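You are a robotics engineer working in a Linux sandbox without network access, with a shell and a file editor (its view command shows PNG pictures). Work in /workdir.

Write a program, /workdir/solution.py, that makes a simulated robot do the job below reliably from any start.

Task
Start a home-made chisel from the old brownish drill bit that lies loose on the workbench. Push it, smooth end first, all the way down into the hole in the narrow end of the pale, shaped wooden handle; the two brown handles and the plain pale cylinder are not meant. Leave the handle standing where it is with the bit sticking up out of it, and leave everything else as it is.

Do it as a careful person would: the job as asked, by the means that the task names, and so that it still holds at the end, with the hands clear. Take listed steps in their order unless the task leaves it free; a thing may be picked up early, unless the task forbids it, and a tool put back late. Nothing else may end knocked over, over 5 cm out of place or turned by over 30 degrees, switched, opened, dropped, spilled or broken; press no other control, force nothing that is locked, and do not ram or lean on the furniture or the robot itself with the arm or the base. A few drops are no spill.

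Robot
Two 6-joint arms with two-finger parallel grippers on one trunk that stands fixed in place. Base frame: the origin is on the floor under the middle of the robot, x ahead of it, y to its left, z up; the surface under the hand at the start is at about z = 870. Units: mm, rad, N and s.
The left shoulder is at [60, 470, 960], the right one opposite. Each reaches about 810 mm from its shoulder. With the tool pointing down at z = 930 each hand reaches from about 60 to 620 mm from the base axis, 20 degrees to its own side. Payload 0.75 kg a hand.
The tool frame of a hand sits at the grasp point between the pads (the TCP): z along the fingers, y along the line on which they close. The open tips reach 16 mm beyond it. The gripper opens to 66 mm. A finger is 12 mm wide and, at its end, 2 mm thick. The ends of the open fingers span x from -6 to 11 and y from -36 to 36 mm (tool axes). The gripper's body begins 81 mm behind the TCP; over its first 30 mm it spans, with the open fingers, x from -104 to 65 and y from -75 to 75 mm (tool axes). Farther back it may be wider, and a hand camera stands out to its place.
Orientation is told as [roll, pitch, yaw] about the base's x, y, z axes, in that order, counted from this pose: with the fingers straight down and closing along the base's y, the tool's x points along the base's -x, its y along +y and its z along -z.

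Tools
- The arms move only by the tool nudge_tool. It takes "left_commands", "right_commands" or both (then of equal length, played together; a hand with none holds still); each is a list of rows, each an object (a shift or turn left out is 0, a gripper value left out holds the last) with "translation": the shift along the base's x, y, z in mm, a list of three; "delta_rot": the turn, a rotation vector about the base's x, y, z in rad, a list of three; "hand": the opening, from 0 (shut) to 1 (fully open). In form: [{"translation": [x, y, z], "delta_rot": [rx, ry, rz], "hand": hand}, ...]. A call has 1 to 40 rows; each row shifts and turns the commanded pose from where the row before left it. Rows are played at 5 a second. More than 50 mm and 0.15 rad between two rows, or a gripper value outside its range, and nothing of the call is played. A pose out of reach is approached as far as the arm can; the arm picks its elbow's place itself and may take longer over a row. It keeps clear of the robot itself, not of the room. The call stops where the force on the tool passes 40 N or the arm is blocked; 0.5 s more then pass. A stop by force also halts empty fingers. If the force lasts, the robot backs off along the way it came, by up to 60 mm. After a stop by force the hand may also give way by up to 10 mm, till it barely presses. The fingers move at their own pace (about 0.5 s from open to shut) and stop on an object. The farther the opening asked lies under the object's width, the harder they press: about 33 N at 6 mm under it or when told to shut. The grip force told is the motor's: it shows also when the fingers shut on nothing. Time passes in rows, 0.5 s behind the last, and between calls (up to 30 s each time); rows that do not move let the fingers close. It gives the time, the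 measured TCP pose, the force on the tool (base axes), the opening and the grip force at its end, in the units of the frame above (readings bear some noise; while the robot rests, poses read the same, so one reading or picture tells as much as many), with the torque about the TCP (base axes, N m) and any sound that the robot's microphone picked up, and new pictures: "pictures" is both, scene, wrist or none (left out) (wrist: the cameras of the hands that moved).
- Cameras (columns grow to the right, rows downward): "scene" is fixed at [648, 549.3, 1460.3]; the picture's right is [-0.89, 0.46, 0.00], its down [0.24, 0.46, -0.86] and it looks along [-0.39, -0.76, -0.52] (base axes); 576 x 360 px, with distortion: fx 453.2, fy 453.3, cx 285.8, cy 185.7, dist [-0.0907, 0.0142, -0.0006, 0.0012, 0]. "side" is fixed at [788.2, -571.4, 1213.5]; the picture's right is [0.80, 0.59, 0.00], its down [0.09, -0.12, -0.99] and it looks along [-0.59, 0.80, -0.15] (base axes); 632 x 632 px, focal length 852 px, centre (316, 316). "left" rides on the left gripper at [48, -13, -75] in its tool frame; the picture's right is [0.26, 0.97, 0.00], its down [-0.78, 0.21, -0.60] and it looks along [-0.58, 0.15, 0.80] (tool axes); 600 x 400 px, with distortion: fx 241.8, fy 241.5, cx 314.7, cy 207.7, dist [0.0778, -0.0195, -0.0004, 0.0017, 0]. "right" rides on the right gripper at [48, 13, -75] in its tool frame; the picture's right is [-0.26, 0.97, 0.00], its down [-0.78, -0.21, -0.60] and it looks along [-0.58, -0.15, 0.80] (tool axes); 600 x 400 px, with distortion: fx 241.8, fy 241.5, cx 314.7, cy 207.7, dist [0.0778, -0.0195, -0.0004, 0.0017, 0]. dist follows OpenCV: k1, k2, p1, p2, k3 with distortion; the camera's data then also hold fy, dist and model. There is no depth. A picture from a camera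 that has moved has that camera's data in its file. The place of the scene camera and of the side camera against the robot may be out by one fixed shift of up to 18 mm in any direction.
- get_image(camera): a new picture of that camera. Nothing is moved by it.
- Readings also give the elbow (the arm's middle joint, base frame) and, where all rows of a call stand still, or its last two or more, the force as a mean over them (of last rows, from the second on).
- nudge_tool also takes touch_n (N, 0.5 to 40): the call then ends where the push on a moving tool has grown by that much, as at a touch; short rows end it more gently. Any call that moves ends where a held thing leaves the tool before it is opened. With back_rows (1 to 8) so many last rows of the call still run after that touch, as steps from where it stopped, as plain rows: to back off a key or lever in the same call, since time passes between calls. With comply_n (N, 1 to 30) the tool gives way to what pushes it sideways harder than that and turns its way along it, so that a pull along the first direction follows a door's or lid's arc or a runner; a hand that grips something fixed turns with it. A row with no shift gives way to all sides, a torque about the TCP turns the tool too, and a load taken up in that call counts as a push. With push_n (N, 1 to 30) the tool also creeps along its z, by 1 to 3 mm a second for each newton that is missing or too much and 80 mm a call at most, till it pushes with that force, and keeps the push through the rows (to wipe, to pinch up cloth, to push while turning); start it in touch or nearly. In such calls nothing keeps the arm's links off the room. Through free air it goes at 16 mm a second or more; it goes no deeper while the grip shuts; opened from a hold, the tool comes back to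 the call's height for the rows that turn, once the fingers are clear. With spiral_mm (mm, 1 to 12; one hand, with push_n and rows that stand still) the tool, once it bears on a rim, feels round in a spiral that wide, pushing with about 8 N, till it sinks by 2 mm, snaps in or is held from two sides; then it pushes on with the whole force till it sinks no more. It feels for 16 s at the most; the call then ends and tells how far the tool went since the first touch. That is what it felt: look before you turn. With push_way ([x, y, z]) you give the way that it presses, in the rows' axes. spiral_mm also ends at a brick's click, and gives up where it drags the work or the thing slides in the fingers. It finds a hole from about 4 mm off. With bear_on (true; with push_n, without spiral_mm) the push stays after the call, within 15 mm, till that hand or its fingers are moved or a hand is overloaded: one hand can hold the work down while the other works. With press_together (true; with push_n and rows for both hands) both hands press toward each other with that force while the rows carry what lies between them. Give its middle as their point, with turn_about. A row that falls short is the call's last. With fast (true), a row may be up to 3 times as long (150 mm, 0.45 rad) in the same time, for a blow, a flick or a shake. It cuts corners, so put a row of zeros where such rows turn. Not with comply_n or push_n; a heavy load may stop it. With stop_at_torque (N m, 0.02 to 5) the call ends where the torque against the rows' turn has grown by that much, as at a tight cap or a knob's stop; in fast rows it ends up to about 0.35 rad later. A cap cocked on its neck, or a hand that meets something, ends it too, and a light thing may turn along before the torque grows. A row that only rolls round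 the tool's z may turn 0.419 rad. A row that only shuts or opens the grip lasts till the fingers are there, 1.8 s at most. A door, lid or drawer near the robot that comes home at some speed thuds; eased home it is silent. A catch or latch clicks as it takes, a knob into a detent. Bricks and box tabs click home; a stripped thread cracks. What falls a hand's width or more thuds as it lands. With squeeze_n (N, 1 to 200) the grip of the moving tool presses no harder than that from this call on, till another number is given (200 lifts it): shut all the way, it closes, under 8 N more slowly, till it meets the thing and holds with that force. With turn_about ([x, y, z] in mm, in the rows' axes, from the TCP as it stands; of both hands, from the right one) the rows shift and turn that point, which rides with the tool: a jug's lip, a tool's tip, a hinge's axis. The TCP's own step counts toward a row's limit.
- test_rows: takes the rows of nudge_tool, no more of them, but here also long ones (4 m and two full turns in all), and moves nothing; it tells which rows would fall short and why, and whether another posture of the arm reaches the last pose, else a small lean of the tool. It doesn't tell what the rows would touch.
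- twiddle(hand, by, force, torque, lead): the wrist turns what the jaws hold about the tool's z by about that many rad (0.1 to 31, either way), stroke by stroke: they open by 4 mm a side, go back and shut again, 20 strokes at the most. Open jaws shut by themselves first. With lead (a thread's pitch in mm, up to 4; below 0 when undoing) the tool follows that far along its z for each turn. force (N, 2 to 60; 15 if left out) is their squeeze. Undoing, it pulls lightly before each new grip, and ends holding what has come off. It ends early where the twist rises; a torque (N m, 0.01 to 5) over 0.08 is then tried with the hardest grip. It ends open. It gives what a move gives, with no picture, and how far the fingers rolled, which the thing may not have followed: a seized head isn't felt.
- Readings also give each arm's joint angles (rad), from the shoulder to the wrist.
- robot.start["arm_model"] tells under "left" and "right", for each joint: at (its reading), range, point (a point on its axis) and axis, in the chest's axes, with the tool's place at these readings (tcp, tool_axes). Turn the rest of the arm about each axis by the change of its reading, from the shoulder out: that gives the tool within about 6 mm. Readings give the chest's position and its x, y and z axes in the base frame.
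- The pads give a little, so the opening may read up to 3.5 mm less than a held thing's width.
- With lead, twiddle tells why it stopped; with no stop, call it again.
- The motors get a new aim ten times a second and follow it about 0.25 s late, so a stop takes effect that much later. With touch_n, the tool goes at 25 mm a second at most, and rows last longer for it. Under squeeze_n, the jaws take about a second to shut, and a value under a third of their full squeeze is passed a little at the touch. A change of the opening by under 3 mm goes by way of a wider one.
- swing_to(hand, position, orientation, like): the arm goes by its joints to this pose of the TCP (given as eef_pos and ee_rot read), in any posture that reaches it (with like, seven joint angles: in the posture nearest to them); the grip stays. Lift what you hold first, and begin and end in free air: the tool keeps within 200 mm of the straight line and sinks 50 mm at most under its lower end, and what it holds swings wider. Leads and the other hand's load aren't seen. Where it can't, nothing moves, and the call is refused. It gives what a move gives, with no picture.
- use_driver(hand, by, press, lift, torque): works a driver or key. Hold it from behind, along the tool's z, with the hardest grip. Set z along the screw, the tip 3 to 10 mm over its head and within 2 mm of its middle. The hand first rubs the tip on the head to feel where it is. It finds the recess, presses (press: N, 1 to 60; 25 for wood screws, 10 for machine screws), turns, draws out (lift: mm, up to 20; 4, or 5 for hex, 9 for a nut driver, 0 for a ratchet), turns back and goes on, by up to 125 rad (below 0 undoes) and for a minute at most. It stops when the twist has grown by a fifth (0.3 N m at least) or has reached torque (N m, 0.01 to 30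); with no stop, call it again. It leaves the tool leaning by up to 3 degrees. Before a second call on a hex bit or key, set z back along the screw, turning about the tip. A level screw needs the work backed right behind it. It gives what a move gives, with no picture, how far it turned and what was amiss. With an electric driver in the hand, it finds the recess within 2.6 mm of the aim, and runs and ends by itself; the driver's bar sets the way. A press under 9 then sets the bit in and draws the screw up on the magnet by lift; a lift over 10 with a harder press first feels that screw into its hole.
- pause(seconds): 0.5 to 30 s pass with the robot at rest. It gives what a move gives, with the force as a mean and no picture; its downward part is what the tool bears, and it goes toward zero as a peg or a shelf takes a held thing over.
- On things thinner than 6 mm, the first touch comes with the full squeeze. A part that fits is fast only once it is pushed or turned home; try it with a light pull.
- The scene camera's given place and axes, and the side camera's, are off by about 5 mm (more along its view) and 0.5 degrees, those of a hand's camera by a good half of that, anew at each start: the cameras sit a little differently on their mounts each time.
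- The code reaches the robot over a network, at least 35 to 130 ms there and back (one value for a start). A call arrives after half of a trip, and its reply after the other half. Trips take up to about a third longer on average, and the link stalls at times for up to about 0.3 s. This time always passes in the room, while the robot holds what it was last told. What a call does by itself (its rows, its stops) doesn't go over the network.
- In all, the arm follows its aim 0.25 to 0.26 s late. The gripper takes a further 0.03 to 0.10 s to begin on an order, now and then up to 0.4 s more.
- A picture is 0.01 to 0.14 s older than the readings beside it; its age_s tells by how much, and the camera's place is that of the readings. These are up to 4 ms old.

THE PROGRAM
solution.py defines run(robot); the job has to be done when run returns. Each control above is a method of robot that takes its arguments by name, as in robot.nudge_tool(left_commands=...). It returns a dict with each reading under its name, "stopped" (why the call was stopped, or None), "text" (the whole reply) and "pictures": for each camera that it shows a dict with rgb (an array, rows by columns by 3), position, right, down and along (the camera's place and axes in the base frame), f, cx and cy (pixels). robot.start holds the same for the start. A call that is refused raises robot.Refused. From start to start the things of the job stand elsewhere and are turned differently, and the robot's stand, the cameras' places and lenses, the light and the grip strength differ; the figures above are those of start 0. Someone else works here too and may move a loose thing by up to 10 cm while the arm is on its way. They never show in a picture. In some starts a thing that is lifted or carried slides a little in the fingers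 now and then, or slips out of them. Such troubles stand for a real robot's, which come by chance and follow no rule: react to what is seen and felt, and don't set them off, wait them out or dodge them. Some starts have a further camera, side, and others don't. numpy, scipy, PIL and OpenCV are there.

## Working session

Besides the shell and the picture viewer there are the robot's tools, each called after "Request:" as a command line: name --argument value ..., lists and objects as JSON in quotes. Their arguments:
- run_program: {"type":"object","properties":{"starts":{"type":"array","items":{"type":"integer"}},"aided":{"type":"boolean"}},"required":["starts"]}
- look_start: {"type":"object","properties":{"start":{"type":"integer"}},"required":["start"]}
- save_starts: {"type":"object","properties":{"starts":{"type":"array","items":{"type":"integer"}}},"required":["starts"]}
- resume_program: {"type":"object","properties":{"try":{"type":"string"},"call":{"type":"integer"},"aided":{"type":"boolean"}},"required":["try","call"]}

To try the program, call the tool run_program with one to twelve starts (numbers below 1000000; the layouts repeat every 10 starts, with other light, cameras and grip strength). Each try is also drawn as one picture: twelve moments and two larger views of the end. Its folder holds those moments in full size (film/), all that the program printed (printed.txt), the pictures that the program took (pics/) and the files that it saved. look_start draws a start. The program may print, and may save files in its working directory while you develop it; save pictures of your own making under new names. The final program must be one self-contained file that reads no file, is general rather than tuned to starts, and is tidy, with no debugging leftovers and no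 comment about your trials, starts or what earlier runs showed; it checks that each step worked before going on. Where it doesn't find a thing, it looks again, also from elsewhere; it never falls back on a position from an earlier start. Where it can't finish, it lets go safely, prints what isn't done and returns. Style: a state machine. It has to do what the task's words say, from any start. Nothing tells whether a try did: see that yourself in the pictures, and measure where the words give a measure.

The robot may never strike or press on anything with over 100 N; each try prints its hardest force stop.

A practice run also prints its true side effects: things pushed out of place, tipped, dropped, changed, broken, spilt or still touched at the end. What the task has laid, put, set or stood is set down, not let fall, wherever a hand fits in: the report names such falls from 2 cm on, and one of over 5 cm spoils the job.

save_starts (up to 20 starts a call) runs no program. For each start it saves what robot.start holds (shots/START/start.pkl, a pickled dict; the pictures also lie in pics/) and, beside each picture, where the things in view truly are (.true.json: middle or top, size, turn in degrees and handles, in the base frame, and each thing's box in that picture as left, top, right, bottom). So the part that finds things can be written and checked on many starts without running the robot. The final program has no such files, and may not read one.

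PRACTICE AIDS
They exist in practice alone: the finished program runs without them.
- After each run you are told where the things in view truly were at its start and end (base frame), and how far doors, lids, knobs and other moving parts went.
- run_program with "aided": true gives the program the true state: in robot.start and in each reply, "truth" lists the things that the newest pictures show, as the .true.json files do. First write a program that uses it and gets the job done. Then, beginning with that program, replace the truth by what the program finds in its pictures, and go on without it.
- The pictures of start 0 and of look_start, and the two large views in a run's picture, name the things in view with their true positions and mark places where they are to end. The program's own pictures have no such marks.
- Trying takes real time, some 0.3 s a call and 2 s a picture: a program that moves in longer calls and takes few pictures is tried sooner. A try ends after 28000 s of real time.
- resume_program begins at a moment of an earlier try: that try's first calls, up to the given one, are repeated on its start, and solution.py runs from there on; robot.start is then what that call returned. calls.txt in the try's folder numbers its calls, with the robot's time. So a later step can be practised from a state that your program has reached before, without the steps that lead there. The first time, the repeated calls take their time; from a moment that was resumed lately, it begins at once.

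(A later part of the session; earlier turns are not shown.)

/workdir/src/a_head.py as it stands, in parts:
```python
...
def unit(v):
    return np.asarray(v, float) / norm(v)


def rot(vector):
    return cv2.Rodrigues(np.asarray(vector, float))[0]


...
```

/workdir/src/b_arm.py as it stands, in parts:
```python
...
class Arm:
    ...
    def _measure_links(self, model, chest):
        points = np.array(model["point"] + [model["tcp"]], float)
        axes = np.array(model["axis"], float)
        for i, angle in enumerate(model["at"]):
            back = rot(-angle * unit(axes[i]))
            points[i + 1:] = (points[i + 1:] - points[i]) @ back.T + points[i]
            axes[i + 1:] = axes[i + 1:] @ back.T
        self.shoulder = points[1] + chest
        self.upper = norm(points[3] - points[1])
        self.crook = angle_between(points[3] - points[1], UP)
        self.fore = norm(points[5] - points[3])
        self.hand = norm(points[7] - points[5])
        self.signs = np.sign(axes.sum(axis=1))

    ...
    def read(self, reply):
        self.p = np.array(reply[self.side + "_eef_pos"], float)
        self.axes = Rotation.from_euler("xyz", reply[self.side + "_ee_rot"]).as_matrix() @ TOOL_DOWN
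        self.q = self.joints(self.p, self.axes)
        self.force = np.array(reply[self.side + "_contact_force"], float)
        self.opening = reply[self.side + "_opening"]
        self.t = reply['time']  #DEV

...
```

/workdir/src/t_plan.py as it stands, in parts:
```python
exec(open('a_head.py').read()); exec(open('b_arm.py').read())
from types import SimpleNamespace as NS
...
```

```bash
cd /workdir/dev; for f in bitfind.py handlefind.py fit.py fh.py kin.py; do echo "#### $f"; cat $f; done
```

```text
#### bitfind.py
BENCH_Z=870.0; BIT_LENGTH=114.0; BIT_RADIUS=4.0
from dataclasses import dataclass
from scipy import ndimage
def project(cam,P):
    """pixels of points; nan where behind or far outside"""
    X=(np.asarray(P,float)-cam.c)@cam.R
    z=np.where(X[...,2]>1,X[...,2],np.nan)
    x,y=X[...,0]/z,X[...,1]/z
    r2=x*x+y*y; r2=np.where(r2<3.0,r2,np.nan)
    k1,k2,p1,p2,k3=cam.D
    g=1+r2*(k1+r2*(k2+r2*k3))
    u=x*g+2*p1*x*y+p2*(r2+2*x*x); v=y*g+p1*(r2+2*y*y)+2*p2*x*y
    return np.stack([cam.K[0,0]*u+cam.K[0,2],cam.K[1,1]*v+cam.K[1,2]],-1)
def sample(img,uv):
    uv=np.nan_to_num(uv,nan=-10).astype(np.float32)
    return cv2.remap(img,uv[...,0],uv[...,1],cv2.INTER_LINEAR,borderMode=cv2.BORDER_CONSTANT,borderValue=0)
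def logrgb(cam):
    return np.log(cam.rgb.astype(np.float32)+8)
def bench_strip(cam,img,mid,ang,along,across,z=BENCH_Z+BIT_RADIUS):
    d=np.array([math.cos(ang),math.sin(ang),0]); n=np.array([-d[1],d[0],0])
    P=np.array([mid[0],mid[1],z])+along[None,:,None]*d+across[:,None,None]*n
    return sample(img,project(cam,P))
def bar_candidates(cam,mid,half,count=6):
    grey=logrgb(cam).mean(2)
    step=2.0
    s=np.arange(-half,half+1,step)
    top=bench_strip(cam,cv2.GaussianBlur(grey,(0,0),0.6),mid,0,s,s)
    n=len(s); best=np.full((n,n),-1,np.float32); bang=np.zeros((n,n),np.float32)
    pad=int(n*0.21); top=cv2.copyMakeBorder(top,pad,pad,pad,pad,cv2.BORDER_CONSTANT,value=0); m=n+2*pad
    for deg in range(0,180,4):
        M=cv2.getRotationMatrix2D(((m-1)/2,(m-1)/2),deg,1)
        im=cv2.warpAffine(top,M,(m,m))
        c=cv2.blur(im,(5,3))
        k=np.minimum(np.roll(c,5,0),np.roll(c,-5,0))-c
        k=np.clip(np.where(c>2.2,k,0),0,0.35)
        sc=cv2.blur(k,(49,1)); e=cv2.blur(k,(11,1))
        sc=sc-0.3*(np.roll(e,42,1)+np.roll(e,-42,1))
        sc=cv2.warpAffine(sc,M,(m,m),flags=cv2.INTER_LINEAR|cv2.WARP_INVERSE_MAP)[pad:-pad,pad:-pad]
        up=sc>best; best[up]=sc[up]; bang[up]=deg
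    out=[]
    for _ in range(count):
        i,j=np.unravel_index(best.argmax(),best.shape)
        if best[i,j]<0.1: break
        out.append((np.array([mid[0]+s[j],mid[1]+s[i]]),math.radians(bang[i,j]),float(best[i,j])))
        cv2.circle(best,(int(j),int(i)),20,-1,-1)
    return out
def measure_bar(cam,mid,ang):
    L=logrgb(cam); grey=L.mean(2)
    al=np.arange(-100,100.1,0.5); ac=np.arange(-14,14.1,0.5)
    mid=np.array(mid,float)
    for it in range(3):
        S=bench_strip(cam,grey,mid,ang,al,ac)
        side=np.minimum(S[:8].mean(0),S[-8:].mean(0))
        dark=np.clip(side[None]-S,0,1.0)*(S>2.1)
        prof=dark[np.abs(ac)<=4].mean(0)
        sm=ndimage.grey_closing(ndimage.uniform_filter1d(prof,5),size=21)
        level=np.median(sm[np.abs(al)<35])
        if level<0.12: return None
        lab,_=ndimage.label(sm>0.4*level)
        core=lab[np.abs(al)<35]; core=core[core>0]
        on=np.flatnonzero(lab==np.bincount(core).argmax())
        a,b=al[on[0]],al[on[-1]]
        if b-a<50: return None
        w=np.clip(dark[:,on]-0.3*level,0,0.5*level)
        ws=w.sum(0)+1e-6; cen=(w*ac[:,None]).sum(0)/ws
        k,o=np.polyfit(al[on],cen,1,w=np.sqrt(ws))
        d=np.array([math.cos(ang),math.sin(ang)]); n=np.array([-d[1],d[0]])
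        t=(a+b)/2; mid=mid+t*d+(o+k*t)*n; ang+=math.atan(k)
    length=b-a
    C=bench_strip(cam,L,mid,ang,al,ac); S=C.mean(2)
    body=np.abs(al)<length/2-4; core=np.abs(ac)<=2.5; rim=np.abs(ac)>=10
    bench=np.median(C[rim][:,body].reshape(-1,3),0)
    own=np.median(C[core][:,body].reshape(-1,3),0)-bench
    cross=bench.mean()-np.median(S[:,body],1)
    width=0.5*np.count_nonzero(cross>0.5*cross[core].mean())
    caps=[(S[core][:,(sg*al>length/2+5)&(sg*al<length/2+11)]) for sg in (-1,1)]
    free=[c.size>0 and bench.mean()-c.mean()<0.4*level for c in caps]
    B=S[np.abs(ac)<=3]
    rip=np.abs(ndimage.gaussian_filter1d(B,2,axis=1)-ndimage.gaussian_filter1d(B,12,axis=1)).mean(0)
    r=[rip[(sg*al>0.14*length)&(sg*al<0.40*length)].mean() for sg in (-1,1)]
    if r[1]>r[0]: ang+=math.pi
    around=np.percentile(np.abs(S[rim][:,body]-bench.mean()),80)
    return dict(mid=mid,ang=(ang+math.pi)%(2*math.pi)-math.pi,length=length,width=width,dark=-own.mean(),brown=own[0]-own[2],free=all(free),sure=max(r)/min(r),rip=max(r),bench=bench.mean()-np.percentile(grey,85),around=around,bcol=bench[0]-bench[2])
#### handlefind.py
HANDLE_HEIGHT=140.0; NECK_RADIUS=9.5; HOLE_RADIUS=5.0; SHOULDER_Z=125.5
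PROFILE=np.array([[0,13.0],[15,13.9],[35,14.3],[55,13.6],[75,12.0],[90,11.5],[105,12.2],[118,13.1],[125.5,13.3]])
UP=np.array([0,0,1.0])
def bench_colour(cam,L):
    g=np.arange(-120,121,12.)
    C=bench_strip(cam,L,(400,0),0,g,2*g,BENCH_Z).reshape(-1,3)
    C=C[C.min(1)>2.1]
    if len(C)<30: C=L.reshape(-1,3)[::37]
    return np.median(C[C.mean(1)>=np.percentile(C.mean(1),80)-0.15],0)
def opponent(L):
    """brightness, redness, yellowness of log colours"""
    return np.stack([L.mean(-1),L[...,0]-L[...,1],L[...,1]-L[...,2]],-1)
def standing_candidates(cam,mid,half,count=8):
    L=logrgb(cam); O=opponent(cv2.GaussianBlur(L,(0,0),0.8)-bench_colour(cam,L)).astype(np.float32)
    seen=np.ones(O.shape[:2],np.float32)
    wood=np.clip((O[...,2]+0.5*np.clip(O[...,1],0,0.2)-0.08)/0.10,0,1)*np.clip((O[...,1]+0.06)/0.04,0,1)
    img=np.dstack([O*np.float32([1,5,5]),wood.astype(np.float32)])
    s=np.arange(-half,half+1,3.0)
    foot=np.stack(np.broadcast_arrays(mid[0]+s[None,:],mid[1]+s[:,None],BENCH_Z),-1)
    v=foot-cam.c; v[...,2]=0; v/=np.linalg.norm(v,axis=-1,keepdims=True)+1e-6
    n=np.cross(v,UP)
    def at(z,side=0,fwd=0): return sample(img,project(cam,foot+z*UP+side*n+fwd*v))
    def differ(a,b): return np.clip(np.linalg.norm((a-b)[...,:3],axis=-1),0,0.7)
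    zs=np.arange(8,125,14)
    inner=np.array([(at(z,-4)+at(z,4))/2 for z in zs]); own=np.median(inner,0)
    sides=np.mean([(differ(own,at(z,-22))+differ(own,at(z,22)))/2 for z in zs],0)
    stray=np.mean([np.clip(np.linalg.norm((i-own)[...,:3]*[0.5,1,1],axis=-1),0,0.7) for i in inner],0)
    ends=(differ(own,at(0,0,-23))+differ(own,at(HANDLE_HEIGHT+6,0,19)))/2-(differ(own,at(3,0,-5))+differ(own,at(HANDLE_HEIGHT-10,0,-6)))/4
    score=((sides-stray+0.4*ends)*inner[...,3].mean(0)).astype(np.float32)
    score=cv2.GaussianBlur(score,(0,0),1.0)
    out=[]
    for _ in range(count):
        i,j=np.unravel_index(score.argmax(),score.shape)
        if score[i,j]<0.3: break
        out.append((foot[i,j,:2].copy(),float(score[i,j]),own[i,j,:3]/[1,5,5]))
        score[np.hypot((foot-foot[i,j])@v[i,j]/2,(foot-foot[i,j])@n[i,j])<24]=0
    return out
#### fit.py
from scipy.interpolate import PchipInterpolator
BODY=PchipInterpolator(PROFILE[:,0],PROFILE[:,1])
SHANK=48.0
def cross_axes(axis,toward):
    e1=unit(toward-(toward@axis)*axis); return e1,np.cross(axis,e1)
def limbs(base,axis,eye,z,r,slope=0.0):
    """rows of (point, tangent, outward) along both sides of a turned shape"""
    v=eye-base; e1,e2=cross_axes(axis,v)
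    r=r+0*z; slope=slope+0*z
    c=np.clip((r+slope*(v@axis-z))/(v@e1),-0.99,0.99)[:,None]; out=[]
    for side in (-1,1):
        u=c*e1+side*np.sqrt(1-c*c)*e2
        out.append(np.stack([base+z[:,None]*axis+r[:,None]*u,axis+slope[:,None]*u,u],1))
    return np.concatenate(out)
def rim(base,axis,eye,z,r,degrees):
    e1,e2=cross_axes(axis,eye-base); a=np.radians(degrees)[:,None]
    u=np.cos(a)*e1+np.sin(a)*e2
    return np.stack([base+z*axis+r*u,np.cross(axis,u),u],1)
def handle_outline(top,axis,eye):
    foot=top-HANDLE_HEIGHT*axis; z=np.arange(5,124,3.0)
    hole=rim(foot,axis,eye,HANDLE_HEIGHT,HOLE_RADIUS,np.arange(0,360,15.)); hole[:,2]*=-1
    return np.concatenate([hole,
        rim(foot,axis,eye,HANDLE_HEIGHT,NECK_RADIUS,np.arange(96,265,12.)),
        limbs(foot,axis,eye,np.array([136.,138.5]),NECK_RADIUS),
        limbs(foot,axis,eye,z,BODY(z),BODY(z,1)),
        rim(foot,axis,eye,0,PROFILE[0,1],np.arange(-72,73,12.))])
def shank_outline(tip,axis,eye):
    return np.concatenate([rim(tip,axis,eye,0,BIT_RADIUS,np.arange(-60,61,15.)),
                           limbs(tip,axis,eye,np.arange(1.5,SHANK,1.5),BIT_RADIUS)])
def in_picture(cam,outline):
    uv,ahead,out=project(cam,outline[:,0]),project(cam,outline[:,0]+0.1*outline[:,1]),project(cam,outline[:,0]+0.1*outline[:,2])
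    n=(ahead-uv)[:,::-1]*[1,-1]; n/=np.linalg.norm(n,axis=1,keepdims=True)
    return uv,n*np.sign(np.sum(n*(out-uv),1,keepdims=True))
MIX=np.float32([[1/3,1/3,1/3],[1.5,-1.5,0],[0,1.5,-1.5]])
def prepare(cam):
    cam.img=(cam.rgb.astype(np.float32)+8)@MIX.T
    return cam
def find_edges(cam,uv,n,reach):
    """offset along n of the likeliest edge, its strength, and colours inside and outside"""
    s=np.arange(-reach-3,reach+3.1,0.5); t=n[:,::-1]*[1,-1]
    line=uv[:,None]+s[None,:,None]*n[:,None]
    prof=np.mean([sample(cam.img,line+k*t[:,None]) for k in (-0.8,0,0.8)],0)
    d=2*np.linalg.norm(ndimage.gaussian_filter1d(prof,1.5,axis=1,order=1,mode='nearest'),axis=2)
    rel=d/(ndimage.uniform_filter1d(prof[...,0],7,axis=1)+10)
    peak=(d>=np.roll(d,1,1))&(d>np.roll(d,-1,1))&(np.abs(s)<=reach)
    like=np.where(peak,rel/(rel+0.06),0)*np.exp(-0.5*(s/(0.6*reach))**2)
    k=np.clip(like.argmax(1),5,len(s)-6); i=np.arange(len(uv))
    a,b,c=d[i,k-1],d[i,k],d[i,k+1]
    off=s[k]+0.25*(a-c)/np.minimum(a-2*b+c,-1e-6)
    ok=(like.max(1)>0)&(prof[...,0].min(1)>7)
    return np.where(ok,off,0),np.where(ok,rel[i,k],0),prof[i,k-5],prof[i,k+5]
def lean(axis,w):
    e1,e2=cross_axes(axis,np.array([1.,0.1,0])); return unit(axis+w[0]*e1+w[1]*e2)
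def fit_outline(cams,outline,point,axis,prior,reaches,usable):
    """moves a turned shape till its outline lies on the edges in all pictures"""
    x=np.zeros(5); steps=np.diag([0.05,0.05,0.05,5e-4,5e-4])
    def pose(x): return point+x[:3],lean(axis,x[3:])
    for reach in reaches:
        A=[];b=[];w=[];fits=[]
        for cam in cams:
            shape=outline(*pose(x),cam.c); uv,n=in_picture(cam,shape)
            off,strength,inner,outer=find_edges(cam,uv,n,reach)
            good=strength**2/(strength**2+0.04**2)*usable(cam,shape,inner,outer)
            A.append(np.nan_to_num(np.column_stack([np.sum((project(cam,outline(*pose(x+d),cam.c)[:,0])-uv)*n,1)/d.sum() for d in steps])))
            b.append(off);w.append(good);fits.append((uv,n,off,good))
        A,b,w=map(np.concatenate,(A,b,w)); P=np.diag(1/np.asarray(prior,float)**2); dx=np.zeros(5)
        for scale in (0.6*reach,0.3*reach,0.2*reach,0.2*reach):
            W=w/(1+((b-A@dx)/scale)**2)**2
            info=A.T@(W[:,None]*A)+P
            dx=np.linalg.solve(info,A.T@(W*b)-P@x)
        x+=dx
    return (*pose(x),np.linalg.inv(info),fits)
def edge_maps(cam):
    g=cv2.GaussianBlur(cam.img,(0,0),1.0)
    gx,gy=(cv2.Sobel(g,cv2.CV_32F,a,1-a,scale=1/8) for a in (1,0))
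    out=[]
    for a in np.arange(8)*np.pi/8:
        along=np.linalg.norm(gx*math.cos(a)+gy*math.sin(a),axis=2); across=np.linalg.norm(gy*math.cos(a)-gx*math.sin(a),axis=2)
        e=np.clip(along-1.5*across,0,None)/(g[...,0]+10)
        out.append(cv2.GaussianBlur(e/(e+0.03),(0,0),1.0))
    return np.array(out)
def draw(cam,fit,name,z=4):
    uv,n,off,good=fit
    im=cv2.resize(cam.rgb[...,::-1],None,fx=z,fy=z,interpolation=cv2.INTER_CUBIC)
    for p,m,o,g in zip(uv,n,off,good):
        if not np.isfinite(p).all(): continue
        a=(p+.5)*z-.5; e=(p+o*m+.5)*z-.5
        cv2.circle(im,tuple(np.round(a*16).astype(int)),16,(255,0,0),-1,cv2.LINE_AA,4)
        if g>0.3: cv2.circle(im,tuple(np.round(e*16).astype(int)),16,(0,0,255),-1,cv2.LINE_AA,4)
    lo=np.maximum(np.nanmin(uv,0)-15,0)*z; hi=(np.nanmax(uv,0)+15)*z
    im=im[int(lo[1]):int(hi[1]),int(lo[0]):int(hi[0])]
    if name: cv2.imwrite(name,im)
    return im
def hcat(ims):
    h=max(i.shape[0] for i in ims); return np.hstack([np.pad(i,((0,h-i.shape[0]),(0,4),(0,0))) for i in ims])
import copy
def align(a,b):
    """smallest rotation that takes a to b"""
    w=np.cross(a,b); s=np.linalg.norm(w)
    return rot(w/(s+1e-12)*math.atan2(s,a@b))
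def seen_from(cam,top,axis):
    """the camera in the frame of the handle: origin in the mouth of the hole, z along it"""
    Q=align(axis,UP); new=copy.copy(cam); new.c=Q@(cam.c-top); new.R=Q@cam.R; new.Q=Q
    return new
#### fh.py
def wooden(cam,shape,inner,outer):
    return inner[:,2]>0.12*inner[:,0]
def shifted_mean(maps,which,uv,span):
    """mean of the maps at the given pixels, for every shift of them up to span"""
    total=np.zeros((2*span+1,2*span+1),np.float32); h,w=maps.shape[1:]
    for k,(u,v) in zip(which,np.round(np.nan_to_num(uv,nan=-999)).astype(int)):
        u0,u1,v0,v1=max(u-span,0),min(u+span+1,w),max(v-span,0),min(v+span+1,h)
        if u0<u1 and v0<v1: total[v0-v+span:v1-v+span,u0-u+span:u1-u+span]+=maps[k,v0:v1,u0:u1]
    return total/len(uv)
def outline_score(cam,shape,span):
    if not hasattr(cam,'maps'): cam.maps=edge_maps(cam)
    uv,n=in_picture(cam,shape)
    which=np.round(np.nan_to_num(np.arctan2(n[:,1],n[:,0]))*8/np.pi).astype(int)%8
    return shifted_mean(cam.maps,which,uv,span)
def snap(cam,score,point,axis,span,depths,tilts):
    """the pose near the given one whose picture scores best"""
    ray=point-cam.c; best=(-9,point,axis)
    for k in depths:
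        for t in tilts:
            p=cam.c+k*ray; a=rot(unit(ray)*t)@axis; s=score(p,a)
            v,u=np.unravel_index(s.argmax(),s.shape)
            if s[v,u]>best[0]:
                d=cam.rays(project(cam,p)+[u-span,v-span])[0]
                best=(s[v,u],cam.c+d*np.linalg.norm(p-cam.c),rot(np.cross(unit(ray),d))@a)
    return best
def fit_handle(cam,top,axis,spread):
    span=int(np.clip(spread*cam.K[0,0]/np.linalg.norm(top-cam.c)*0.6,3,16))
    g=np.log(cam.img[...,0]); pit=np.clip(cv2.GaussianBlur(g,(0,0),4)-cv2.GaussianBlur(g,(0,0),1.2),0,0.25)[None]
    def score(p,a):
        shape=handle_outline(p,a,cam.c)
        return outline_score(cam,shape[24:],span)+0.4*outline_score(cam,shape[:43],span)+0.6*shifted_mean(pit,[0],project(cam,p[None]),span)
    k=spread/25
    _,top,axis=snap(cam,score,top,axis,span,1+k*np.linspace(-0.1,0.1,5),k*np.linspace(-0.1,0.1,5))
    top,axis,cov,(fit,)=fit_outline([cam],handle_outline,top,axis,[spread]*3+[0.003*spread]*2,[3,3,2,2,2],wooden)
    uv,n,off,good=fit
    on=(good>0.4)&(np.abs(off)<1.0)
    ring=rim(top,axis,cam.c,0,1.0,np.arange(0,360,30.))[:,2]
    hole,face=(sample(cam.img,project(cam,top+r*ring)[None])[0].mean(0) for r in (2.0,7.3))
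    return dict(top=top,axis=axis,hole=hole[0]/max(face[0],1),rim=on[:24].mean(),outline=on[24:].mean(),face=face,fit=fit,cov=cov)
#### kin.py
import numpy as np, cv2, math, pickle, json
from scipy.spatial.transform import Rotation
from scipy.optimize import least_squares
np.set_printoptions(precision=2, suppress=True, linewidth=200)
DOWN = np.diag([-1.0, 1.0, -1.0])
def unit(v):
    v=np.asarray(v,float); return v/np.linalg.norm(v)
def rot(v): return cv2.Rodrigues(np.asarray(v,float))[0]
def rotvec(R): return Rotation.from_matrix(R).as_rotvec()
def from_rpy(r): return Rotation.from_euler('xyz',r).as_matrix()@DOWN
def to_rpy(R): return Rotation.from_matrix(R@DOWN).as_euler('xyz')
J=[0,1,3,4,5,6]
class Chain:
    def __init__(s,start,side):
        m=start['arm_model'][side]
        C=np.array(start['chest axes']).T; c=np.array(start['chest position'])
        s.at=np.array(m['at'])[J]; s.range=np.array(m['range'])[J]
        s.pt=np.array(m['point'])[J]@C.T+c
        s.ax=np.array([unit(a) for a in np.array(m['axis'])[J]@C.T])
        s.p0=C@np.array(m['tcp'])+c
        s.R0=Rotation.from_matrix(C@np.array(m['tool_axes']).T).as_matrix()
    def fk(s,q,full=False):
        R=np.eye(3); t=np.zeros(3); pts=[];axs=[]
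        for i in range(6):
            pts.append(R@s.pt[i]+t); axs.append(R@s.ax[i])
            Ri=rot(s.ax[i]*(q[i]-s.at[i]))
            t=t+R@(s.pt[i]-Ri@s.pt[i]); R=R@Ri
        p=R@s.p0+t
        if full: return p,R@s.R0,np.array(pts),np.array(axs)
        return p,R@s.R0
    def jac(s,q):
        p,R,pts,axs=s.fk(q,True)
        return p,R,np.vstack([np.cross(axs,p-pts).T,axs.T])
    def ik(s,p,R,q,n=60):
        q=np.array(q,float)
        for _ in range(n):
            pc,Rc,Jm=s.jac(q)
            e=np.r_[p-pc,200*rotvec(R@Rc.T)]
            if np.linalg.norm(e)<0.01: break
            Jm[3:]*=200
            dq=np.linalg.solve(Jm.T@Jm+4*np.eye(6),Jm.T@e)
            q=np.clip(q+dq*min(1,0.4/np.abs(dq).max()),s.range[:,0],s.range[:,1])
        return q,np.linalg.norm(e)
def tool_R(az,pitch_down,flip=True):
    """tool z at azimuth az, pitch_down below horizontal; flip: tool +x up"""
    z=np.array([math.cos(az)*math.cos(pitch_down),math.sin(az)*math.cos(pitch_down),-math.sin(pitch_down)])
    x=np.array([math.cos(az)*math.sin(pitch_down),math.sin(az)*math.sin(pitch_down),math.cos(pitch_down)])
    if not flip: x=-x
    return np.column_stack([x,np.cross(z,x),z])
class Cam:
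    def __init__(s,p):
        s.rgb=p.get('rgb'); s.c=np.array(p['position'],float)
        s.R=Rotation.from_matrix(np.column_stack([p['right'],p['down'],p['along']])).as_matrix()
        s.K=np.array([[p['f'],0,p['cx']],[0,p.get('fy',p['f']),p['cy']],[0,0,1.]]); s.D=np.array(p.get('dist',np.zeros(5)),float)
    def proj(s,P):
        X=(np.asarray(P,float).reshape(-1,3)-s.c)@s.R
        return cv2.projectPoints(X,np.zeros(3),np.zeros(3),s.K,s.D)[0].reshape(-1,2)
    def rays(s,uv):
        n=cv2.undistortPoints(np.asarray(uv,float).reshape(-1,1,2),s.K,s.D).reshape(-1,2)
        d=np.c_[n,np.ones(len(n))]@s.R.T
        return d/np.linalg.norm(d,axis=1)[:,None]
```

```bash
cd /workdir/dev; for f in rec.py e6.py e7.py th2.py tb.py am0.py; do echo "#### $f"; cat $f; done
```

```text
#### rec.py
class Rec:
    """development: logs every call"""
    def __init__(s,robot):
        s._r=robot; s.start=robot.start; s.Refused=robot.Refused; s.log=[('start',{},robot.start,None)]; s.tag=None
    def __getattr__(s,n):
        f=getattr(s._r,n)
        def g(**k):
            r=f(**k); s.log.append((n,k,dict(r),s.tag)); return r
        return g
    def save(s): pickle.dump(s.log,open('log.pkl','wb'))
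class Arm0:
    def __init__(s,robot,side):
        s.robot=robot; s.side=side; s.c=Chain(robot.start,side); s.read(robot.start)
        s.cp,s.cR=s.p.copy(),s.R.copy(); s.cq=s.c.ik(s.cp,s.cR,s.q)[0]
    def read(s,r):
        k=s.side; s.r=r
        s.p=np.array(r[k+'_eef_pos']); s.R=from_rpy(r[k+'_ee_rot']); s.q=np.array(r[k+'_joint angles'])[J]
        s.F=np.array(r[k+'_contact_force']); s.open=r[k+'_opening']
    def rows(s,qs,hand=None):
        out=[]
        for q in qs:
            p,R=s.c.fk(q)
            row={'translation':(p-s.cp).tolist(),'delta_rot':rotvec(R@s.cR.T).tolist()}
            if hand is not None: row['hand']=hand
            out.append(row); s.cp,s.cR,s.cq=p,R,np.array(q)
        return out
    def goq(s,q,n=None,hand=None,still=0,**k):
        if n is None:
            n=1
            while True:
                P=[s.c.fk(s.cq+(q-s.cq)*i/n) for i in range(n+1)]
                if all(np.linalg.norm(a[0]-b[0])<25 and np.linalg.norm(rotvec(a[1]@b[1].T))<0.12 for a,b in zip(P,P[1:])) and np.abs(q-s.cq).max()/n<0.14: break
                n+=1
        q0=s.cq.copy()
        qs=[q0+(q-q0)*i/n for i in range(1,n+1)]+[q]*still
        while qs:
            part,qs=qs[:40],qs[40:]
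            s.robot.tag=(s.side,np.array(part[-1]))
            r=s.robot.nudge_tool(**{s.side+'_commands':s.rows(part,hand)},**k); s.read(r)
            if r['stopped']: print('STOPPED',r['stopped'])
        return r
    def go(s,p,R,seed=None,**k):
        q,e=s.c.ik(np.array(p,float),R,s.cq if seed is None else seed)
        if e>0.5: print('IK err',e)
        r=s.goq(q,**k); s.show('go'); return r
    def show(s,t=''):
        print(t,s.side,s.r['time'],'p',s.p,'perr',s.p-s.cp,'qerr mrad',1000*(s.q-s.cq),'F',s.F,'open',s.open)
    def swing(s,p,R,seed):
        q,e=s.c.ik(np.array(p,float),R,seed)
        if e>0.5: print('IK err',e)
        p,R=s.c.fk(q)
        s.robot.tag=(s.side,q.copy())
        r=s.robot.swing_to(hand=s.side,position=p.tolist(),orientation=to_rpy(R).tolist(),like=np.insert(q,2,0).tolist())
        s.read(r); s.cp,s.cR,s.cq=p,R,q; s.show('swing'); return r
#### e6.py
def run(robot):
    robot=Rec(robot)
    try: body(robot)
    finally: robot.save()
def tr(r):
    return [(t['name'][:3],t['centre'],t['tilt'],t['foot_top_z']) for t in r.get('truth',[]) if t['name'] in('old drill bit','ash chisel handle')]
def us(cam,shape,i,o): return (i[:,2]>0.15*i[:,0])&((o[:,0]>55)|(np.abs(o[:,1])>6)|(np.arange(len(i))<24))
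def ub(cam,shape,i,o):
    ok=i[:,1]>0.1*i[:,0]
    if cam.free is not None: ok&=(shape[:,2]@cam.Q@cam.free>0.5)&(np.arange(len(i))>=9)
    return ok
def body(robot):
    if 'arm_model' not in robot.start: robot.start['arm_model']=AM
    L=Arm(robot,'left'); O=Arm(robot,'right')
    sync(L)
    H=[[np.array([549.81,-59.87,1013.53]),unit([-0.04,0.01,1])],[np.array([546.88,-41.49,1000.95]),unit([-.01,.03,1])]]
    st={'tip':np.array([-77.,0,12]),'ax':np.array([1.,0,0])}
    def measure(first=False,obs=True):
        V=[]
        for h,a in zip(H,(L,O)):
            cam=prepare(a.look()); cam.free=L.R[:,1] if a is L else None
            h[0],h[1],cov,f=fit_outline([cam],handle_outline,h[0],h[1],[3,3,3,.02,.02],[5,3,2,2],us)
            V.append(seen_from(cam,*h))
        Q=V[0].Q
        tip=Q@(L.p+L.R@st['tip']-H[0][0]); ax=Q@L.R@st['ax']
        t,a,cov,f=fit_outline(V,shank_outline,tip,ax,[5,5,5,.05,.05],[9,8,6,4,3,2,2] if first else [3,2,2],ub)
        st['tip']=L.R.T@(Q.T@t+H[0][0]-L.p); st['ax']=L.R.T@Q.T@a
        print('   seen tip',t,'tilt',np.degrees(a[:2]),'pred',tip,'in tool',st['tip'],'H',H[0][0],np.degrees(H[0][1][:2]),H[1][0],np.degrees(H[1][1][:2]),tr(robot.log[-1][2]))
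        return t,a
    def now():
        Q=align(H[0][1],UP); return Q@(L.p+L.R@st['tip']-H[0][0]),Q@L.R@st['ax']
    def goal(h):
        R=align(L.R@st['ax'],H[0][1])@L.R
        return H[0][0]+h*H[0][1]-R@st['tip'],R
    def step(h,gain=1.0):
        q=L.c.ik(*goal(h),L.q)[0]; want=q-L.q; q0=L.q
        L.play([L.aim+gain*want]); t,a=now()
        print('step',round(h,1),'tip',t,'tilt',np.degrees(a[:2]),'want',(1000*want).round(),'got',(1000*(L.q-q0)).round(),'lag',(1000*(L.q-L.aim)).round(),'F',L.F)
    measure(True)
    for h in (35,35,32,29,26,23,20): step(h)
    measure()
    for h in (17,14,11,8): step(h)
    measure()
    for h in (5,3): step(h)
    measure()
#### e7.py
def run(robot):
    robot=Rec(robot)
    try: body(robot)
    finally: robot.save()
def tr(r):
    return [(t['name'][:3],t['centre'],t['tilt'],t['foot_top_z']) for t in r.get('truth',[]) if t['name'] in('old drill bit','ash chisel handle')]
def us(cam,shape,i,o): return (i[:,2]>0.15*i[:,0])&((o[:,0]>55)|(np.abs(o[:,1])>6)|(np.arange(len(i))<24))
def ub(cam,shape,i,o):
    ok=i[:,1]>0.1*i[:,0]
    if cam.free is not None: ok&=(shape[:,2]@cam.Q@cam.free>0.5)&(np.arange(len(i))>=9)
    return ok
def body(robot):
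    if 'arm_model' not in robot.start: robot.start['arm_model']=AM
    L=Arm(robot,'left'); O=Arm(robot,'right')
    L.aim=L.q-np.array([1,9,-5,15,-7,-8])/1000
    H=[[np.array([549.25,-60.31,1014.45]),unit([-0.032,0.006,1])],[np.array([547.44,-40.34,1000.12]),unit([-.008,.032,1])]]
    st={'tip':np.array([-76.1,-1.06,18.5]),'ax':np.array([1.,0,0])}
    def measure(first=False,obs=True):
        V=[]
        for h,a in zip(H,(L,O)):
            cam=prepare(a.look()); cam.free=L.R[:,1] if a is L else None
            h[0],h[1],cov,f=fit_outline([cam],handle_outline,h[0],h[1],[3,3,3,.02,.02],[5,3,2,2],us)
            V.append(seen_from(cam,*h))
        Q=V[0].Q
        tip=Q@(L.p+L.R@st['tip']-H[0][0]); ax=Q@L.R@st['ax']
        t,a,cov,f=fit_outline(V,shank_outline,tip,ax,[5,5,5,.05,.05],[9,8,6,4,3,2,2] if first else [3,2,2],ub)
        st['tip']=L.R.T@(Q.T@t+H[0][0]-L.p); st['ax']=L.R.T@Q.T@a
        print('   seen tip',t,'tilt',np.degrees(a[:2]),'pred',tip,'in tool',st['tip'],'H',H[0][0],np.degrees(H[0][1][:2]),H[1][0],np.degrees(H[1][1][:2]),tr(robot.log[-1][2]))
        return t,a
    def now():
        Q=align(H[0][1],UP); return Q@(L.p+L.R@st['tip']-H[0][0]),Q@L.R@st['ax']
    def goal(h):
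        R=align(L.R@st['ax'],H[0][1])@L.R
        return H[0][0]+h*H[0][1]-R@st['tip'],R
    def step(h,gain=1.0):
        q=L.c.ik(*goal(h),L.q)[0]; want=q-L.q; q0=L.q
        L.play([L.aim+gain*want]); t,a=now()
        print('step',round(h,1),'tip',t,'tilt',np.degrees(a[:2]),'want',(1000*want).round(),'got',(1000*(L.q-q0)).round(),'lag',(1000*(L.q-L.aim)).round(),'F',L.F)
    measure(True)
    for h in np.arange(0,-50,-3.):
        step(h); r=robot.get_image(camera='right'); print('    ',tr(r))
        if now()[0][2]-h>6: break
    a=L.q-np.array([0,25,5,0,0,0])/1000
    L.play([a,a]); print('eased',now(),L.F); r=robot.get_image(camera='right'); print('    ',tr(r))
    L.grip(0.35); r=robot.get_image(camera='right'); print('open',tr(r))
    L.play([L.c.ik(L.c.fk(L.aim)[0]-k*L.R[:,2]+[0,0,k/4],L.c.fk(L.aim)[1],L.aim)[0] for k in (10,20,35,50)]); r=robot.get_image(camera='right'); print('back',tr(r)); L.look()
#### th2.py
from kin import *
for f in ('bitfind','handlefind','fit','fh'): exec(open(f+'.py').read())
import time,glob,collections
st=collections.defaultdict(list); miss=[]; ims=[]
for s in range(20):
    d=pickle.load(open(f'../shots/{s}/start.pkl','rb'))
    th={t['name']:t for f in glob.glob(f'../shots/{s}/pics/*.true.json') for t in json.load(open(f))['things']}
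    a=np.array(th['ash chisel handle']['centre'][:2])
    T={'ash':a,'cherry':a+[5,-80],'walnut':a+[5,80],'blank':a+[115,0]}
    for k,p in d['pictures'].items():
        cam=prepare(Cam(p)); t0=time.time(); got=set()
        for xy,sc,col in standing_candidates(cam,(530,0),240):
            n=min(T,key=lambda n:np.linalg.norm(T[n]-xy)); e=xy-T[n]
            if np.linalg.norm(e)>45 or n in got: n='other'; e=xy-a
            got.add(n)
            h=fit_handle(cam,np.r_[xy,1010],UP,25)
            st[n,k].append([s,*e,*(h['top']-np.r_[T.get(n,a),1010]),sc,*col,h['hole'],h['rim'],h['outline'],*np.degrees(h['axis'][:2])])
            if n=='ash' and k in('left','right'): ims.append(draw(cam,h['fit'],None,2))
print(time.time()-t0)

for k in ('scene','left','right','side'):
    A=np.array(st['ash',k]); ok=(A[:,10]<0.75)&(A[:,11]>0.7)&(A[:,12]>0.62); print(k,len(A),ok.sum(),A[ok,0]); print(A[~ok][:,[0,1,2,3,4,5,6,10,11,12]]); print('  col',A[ok,7:10].min(0),A[ok,7:10].max(0))
    for n in ('walnut','cherry','blank','other'):
        if not st[n,k]: continue
        A=np.array(st[n,k]); ok=(A[:,10]<0.75)&(A[:,11]>0.7)&(A[:,12]>0.62)
        if ok.any(): print('  false',n,ok.sum(),'col',A[ok,7:10].min(0),A[ok,7:10].max(0), A[ok,3:5].round().tolist() if n=='other' else '')
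#### tb.py
from kin import *
exec(open('bitfind.py').read())
import time,glob
for s in range(20):
    d=pickle.load(open(f'../shots/{s}/start.pkl','rb'))
    t=[t for f in glob.glob(f'../shots/{s}/pics/*.true.json') for t in json.load(open(f))['things'] if t['name']=='old drill bit'][0]
    for k,p in d['pictures'].items():
        cam=Cam(p); t0=time.time()
        for mid,ang,sc in bar_candidates(cam,(430,0),330):
            m=measure_bar(cam,mid,ang)
            if m is None or sc<0.15: continue
            err=m['mid']-t['centre'][:2]; ea=(np.degrees(m['ang'])-t['yaw']+180)%360-180
            good=np.linalg.norm(err)<60
            print(s,k[:5].ljust(5),'OK ' if good else 'bad',(err if good else m['mid']).round(),round(ea),f'sc {sc:.2f}',' '.join(f'{a} {m[a]:.2f}' for a in ('length','width','dark','brown','free','sure','rip','bench','around')))
print(time.time()-t0)
#### am0.py
AM= {'left': {'at': [1.04632, 0.32899, 0.0, 0.79203, 0.00105, 2.03174, 1.04615], 'range': [[-3.05433, 3.05433], [-1.81514, 1.22173], [0.0, 0.0], [0.03491, 3.10669], [-3.05433, 3.05433], [-1.8326, 2.19911], [-3.05433, 3.05433]], 'point': [[60.0, 470.0, -48.0], [60.0, 470.0, 0.0], [60.0, 470.0, 0.0], [136.8, 337.3, 264.7], [226.9, 181.5, 351.7], [272.0, 103.5, 395.1], [271.4, 104.5, 290.4]], 'axis': [[0.0, 0.0, -1.0], [0.8656, 0.5008, 0.0], [0.0, 0.0, 0.0], [0.8656, 0.5008, 0.0], [-0.451, 0.7794, -0.4349], [0.8658, 0.5004, -0.001], [0.0064, -0.0091, 0.9999]], 'slides': [False, False, False, False, False, False, False], 'tcp': [270.8, 105.3, 195.4], 'tool_axes': [[-1.0, -0.0001, 0.0056], [-0.0001, 1.0, 0.0091], [-0.0056, 0.0091, -0.9999]]}, 'right': {'at': [1.04406, 0.27489, 0.0, 0.87581, -0.00017, 2.00346, 1.04231], 'range': [[-3.05433, 3.05433], [-1.81514, 1.22173], [0.0, 0.0], [0.03491, 3.10669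], [-3.05433, 3.05433], [-1.8326, 2.19911], [-3.05433, 3.05433]], 'point': [[60.0, -470.0, -48.1], [60.0, -470.0, 0.0], [60.0, -470.0, 0.0], [129.7, -350.0, 272.6], [221.5, -192.2, 354.1], [267.4, -113.2, 394.9], [266.8, -114.4, 290.2]], 'axis': [[0.0, 0.0, 1.0], [-0.8645, 0.5027, 0.0], [0.0, 0.0, 0.0], [-0.8645, 0.5027, 0.0], [0.459, 0.7893, 0.4078], [-0.8645, 0.5027, -0.0001], [-0.0062, -0.0109, -0.9999]], 'slides': [False, False, False, False, False, False, False], 'tcp': [266.3, -115.4, 195.2], 'tool_axes': [[-1.0, -0.0009, 0.0054], [-0.001, 0.9999, -0.0109], [-0.0054, -0.0109, -0.9999]]}}
```

```bash
cd /workdir/src; python3 - <<'E'
s=open('b_arm.py').read()
s=s.replace("back = rot(-angle * unit(axes[i]))","back = rot(-angle * axes[i])")
open('b_arm.py','w').write(s)
E
python3 t_plan.py
```

```text
[1.047, 0.328, 0.0, 0.793, -0.0, 2.031, 1.046] [1.045, 0.328, 0.0, 0.792, 0.002, 2.032, 1.045] [ 270.9  105.3 1155.5] 305.8980549137245 299.9093862910572 199.71170214791877
[1.045, 0.275, 0.0, 0.876, -0.001, 2.003, 1.042] [1.044, 0.276, 0.0, 0.876, 0.0, 2.004, 1.042] [ 266.4 -115.4 1155.1] 305.89025809920787 299.988033093875 199.7151112922304
[[-0. -0.  1.]
 [ 0. -1.  0.]
 [ 1.  0.  0.]] [[-0.96, 0.0, 0.3], [0.0, 1.0, 0.0], [-0.3, 0.0, -0.96]] [0. 0. 1.]
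371,70,-27 h 555,-50: left cost 0.5 dip 0 sway 0 skew 0 off 20 crowd 0.0 q [-53.  42.  67.   0.  71. -26.] hold 0.5 az -22 q [-56.  51.  52. 108.  35.  68.] views 4.4 50 83 65.0
465,138,65 h 555,-50: left cost 0.6 dip 0 sway 0 skew 0 off 20 crowd 0.0 q [ -41.   51.   52.    0.   77. -106.] hold 0.5 az -22 q [-56.  51.  52. 108.  35.  68.] views 4.4 50 83 65.0
312,-44,-21 h 505,-50: right cost 0.0 dip 0 sway 0 skew 0 off 20 crowd 0.0 q [62. 43. 66.  0. 71. 83.] hold 0.0 az 0 q [  61.   41.   70. -101.   63.  -67.] views 5.9 -65 -82 65.0
371,87,47 h 555,-50: left cost 0.5 dip 0 sway 0 skew 0 off 20 crowd 0.0 q [ -53.   44.   65.    0.   72. -100.] hold 0.5 az -22 q [-56.  51.  52. 108.  35.  68.] views 4.4 50 83 65.0
359,91,118 h 555,0: left cost 1.1 dip 0 sway 0 skew -0.15 off 20 crowd 0.0 q [ -52.   45.   62.    0.   73. -162.] hold 0.0 az -12 q [-56.  47.  59. 106.  46.  68.] views 4.6 53 83 65.0
392,68,78 h 555,-50: left cost 0.6 dip 0 sway 0 skew 0 off 20 crowd 0.0 q [ -52.   52.   50.    0.   78. -130.] hold 0.5 az -22 q [-56.  51.  52. 108.  35.  68.] views 4.4 50 83 65.0
501,-57,102 h 605,-50: right cost 3.2 dip 8 sway -0.22 skew -0.15 off 20 crowd 0.0 q [ 41.  53.  50.   0.  61. -53.] hold 0.1 az 12 q [ 48.  44.  58. -94.  35. -80.] views 5.8 -53 -75 65.0
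360,6,24 h 605,-50: right cost 0.2 dip 8 sway 0 skew 0 off 20 crowd 0.0 q [61. 49. 55. -5. 69. 38.] hold 0.1 az 12 q [ 48.  44.  58. -94.  35. -80.] views 5.8 -53 -75 65.0
351,157,179 h 555,-50: left cost 0.5 dip 0 sway 0 skew 0 off 20 crowd 0.0 q [-45.  34.  81.   0.  65. 136.] hold 0.5 az -22 q [-56.  51.  52. 108.  35.  68.] views 4.4 50 83 65.0
471,142,141 h 555,0: left cost 2.4 dip -15 sway 0.12 skew -0.15 off 20 crowd 0.0 q [ -35.   44.   67.  -12.   56. -162.] hold 0.0 az -7 q [-57.  55.  56. 122.  60.  55.] views 5.0 58 82 65.0
7.249858617782593
425,2,-114 h 505,-50: left cost 11.4 dip -15 sway 0.22 skew -0.15 off 8 crowd 5.4 q [-59.  63.  31.  21.  82.  60.] hold 0.1 az -12 q [-63.  56.  55. 122.  61.  55.] views 4.6 53 83 65.0
```

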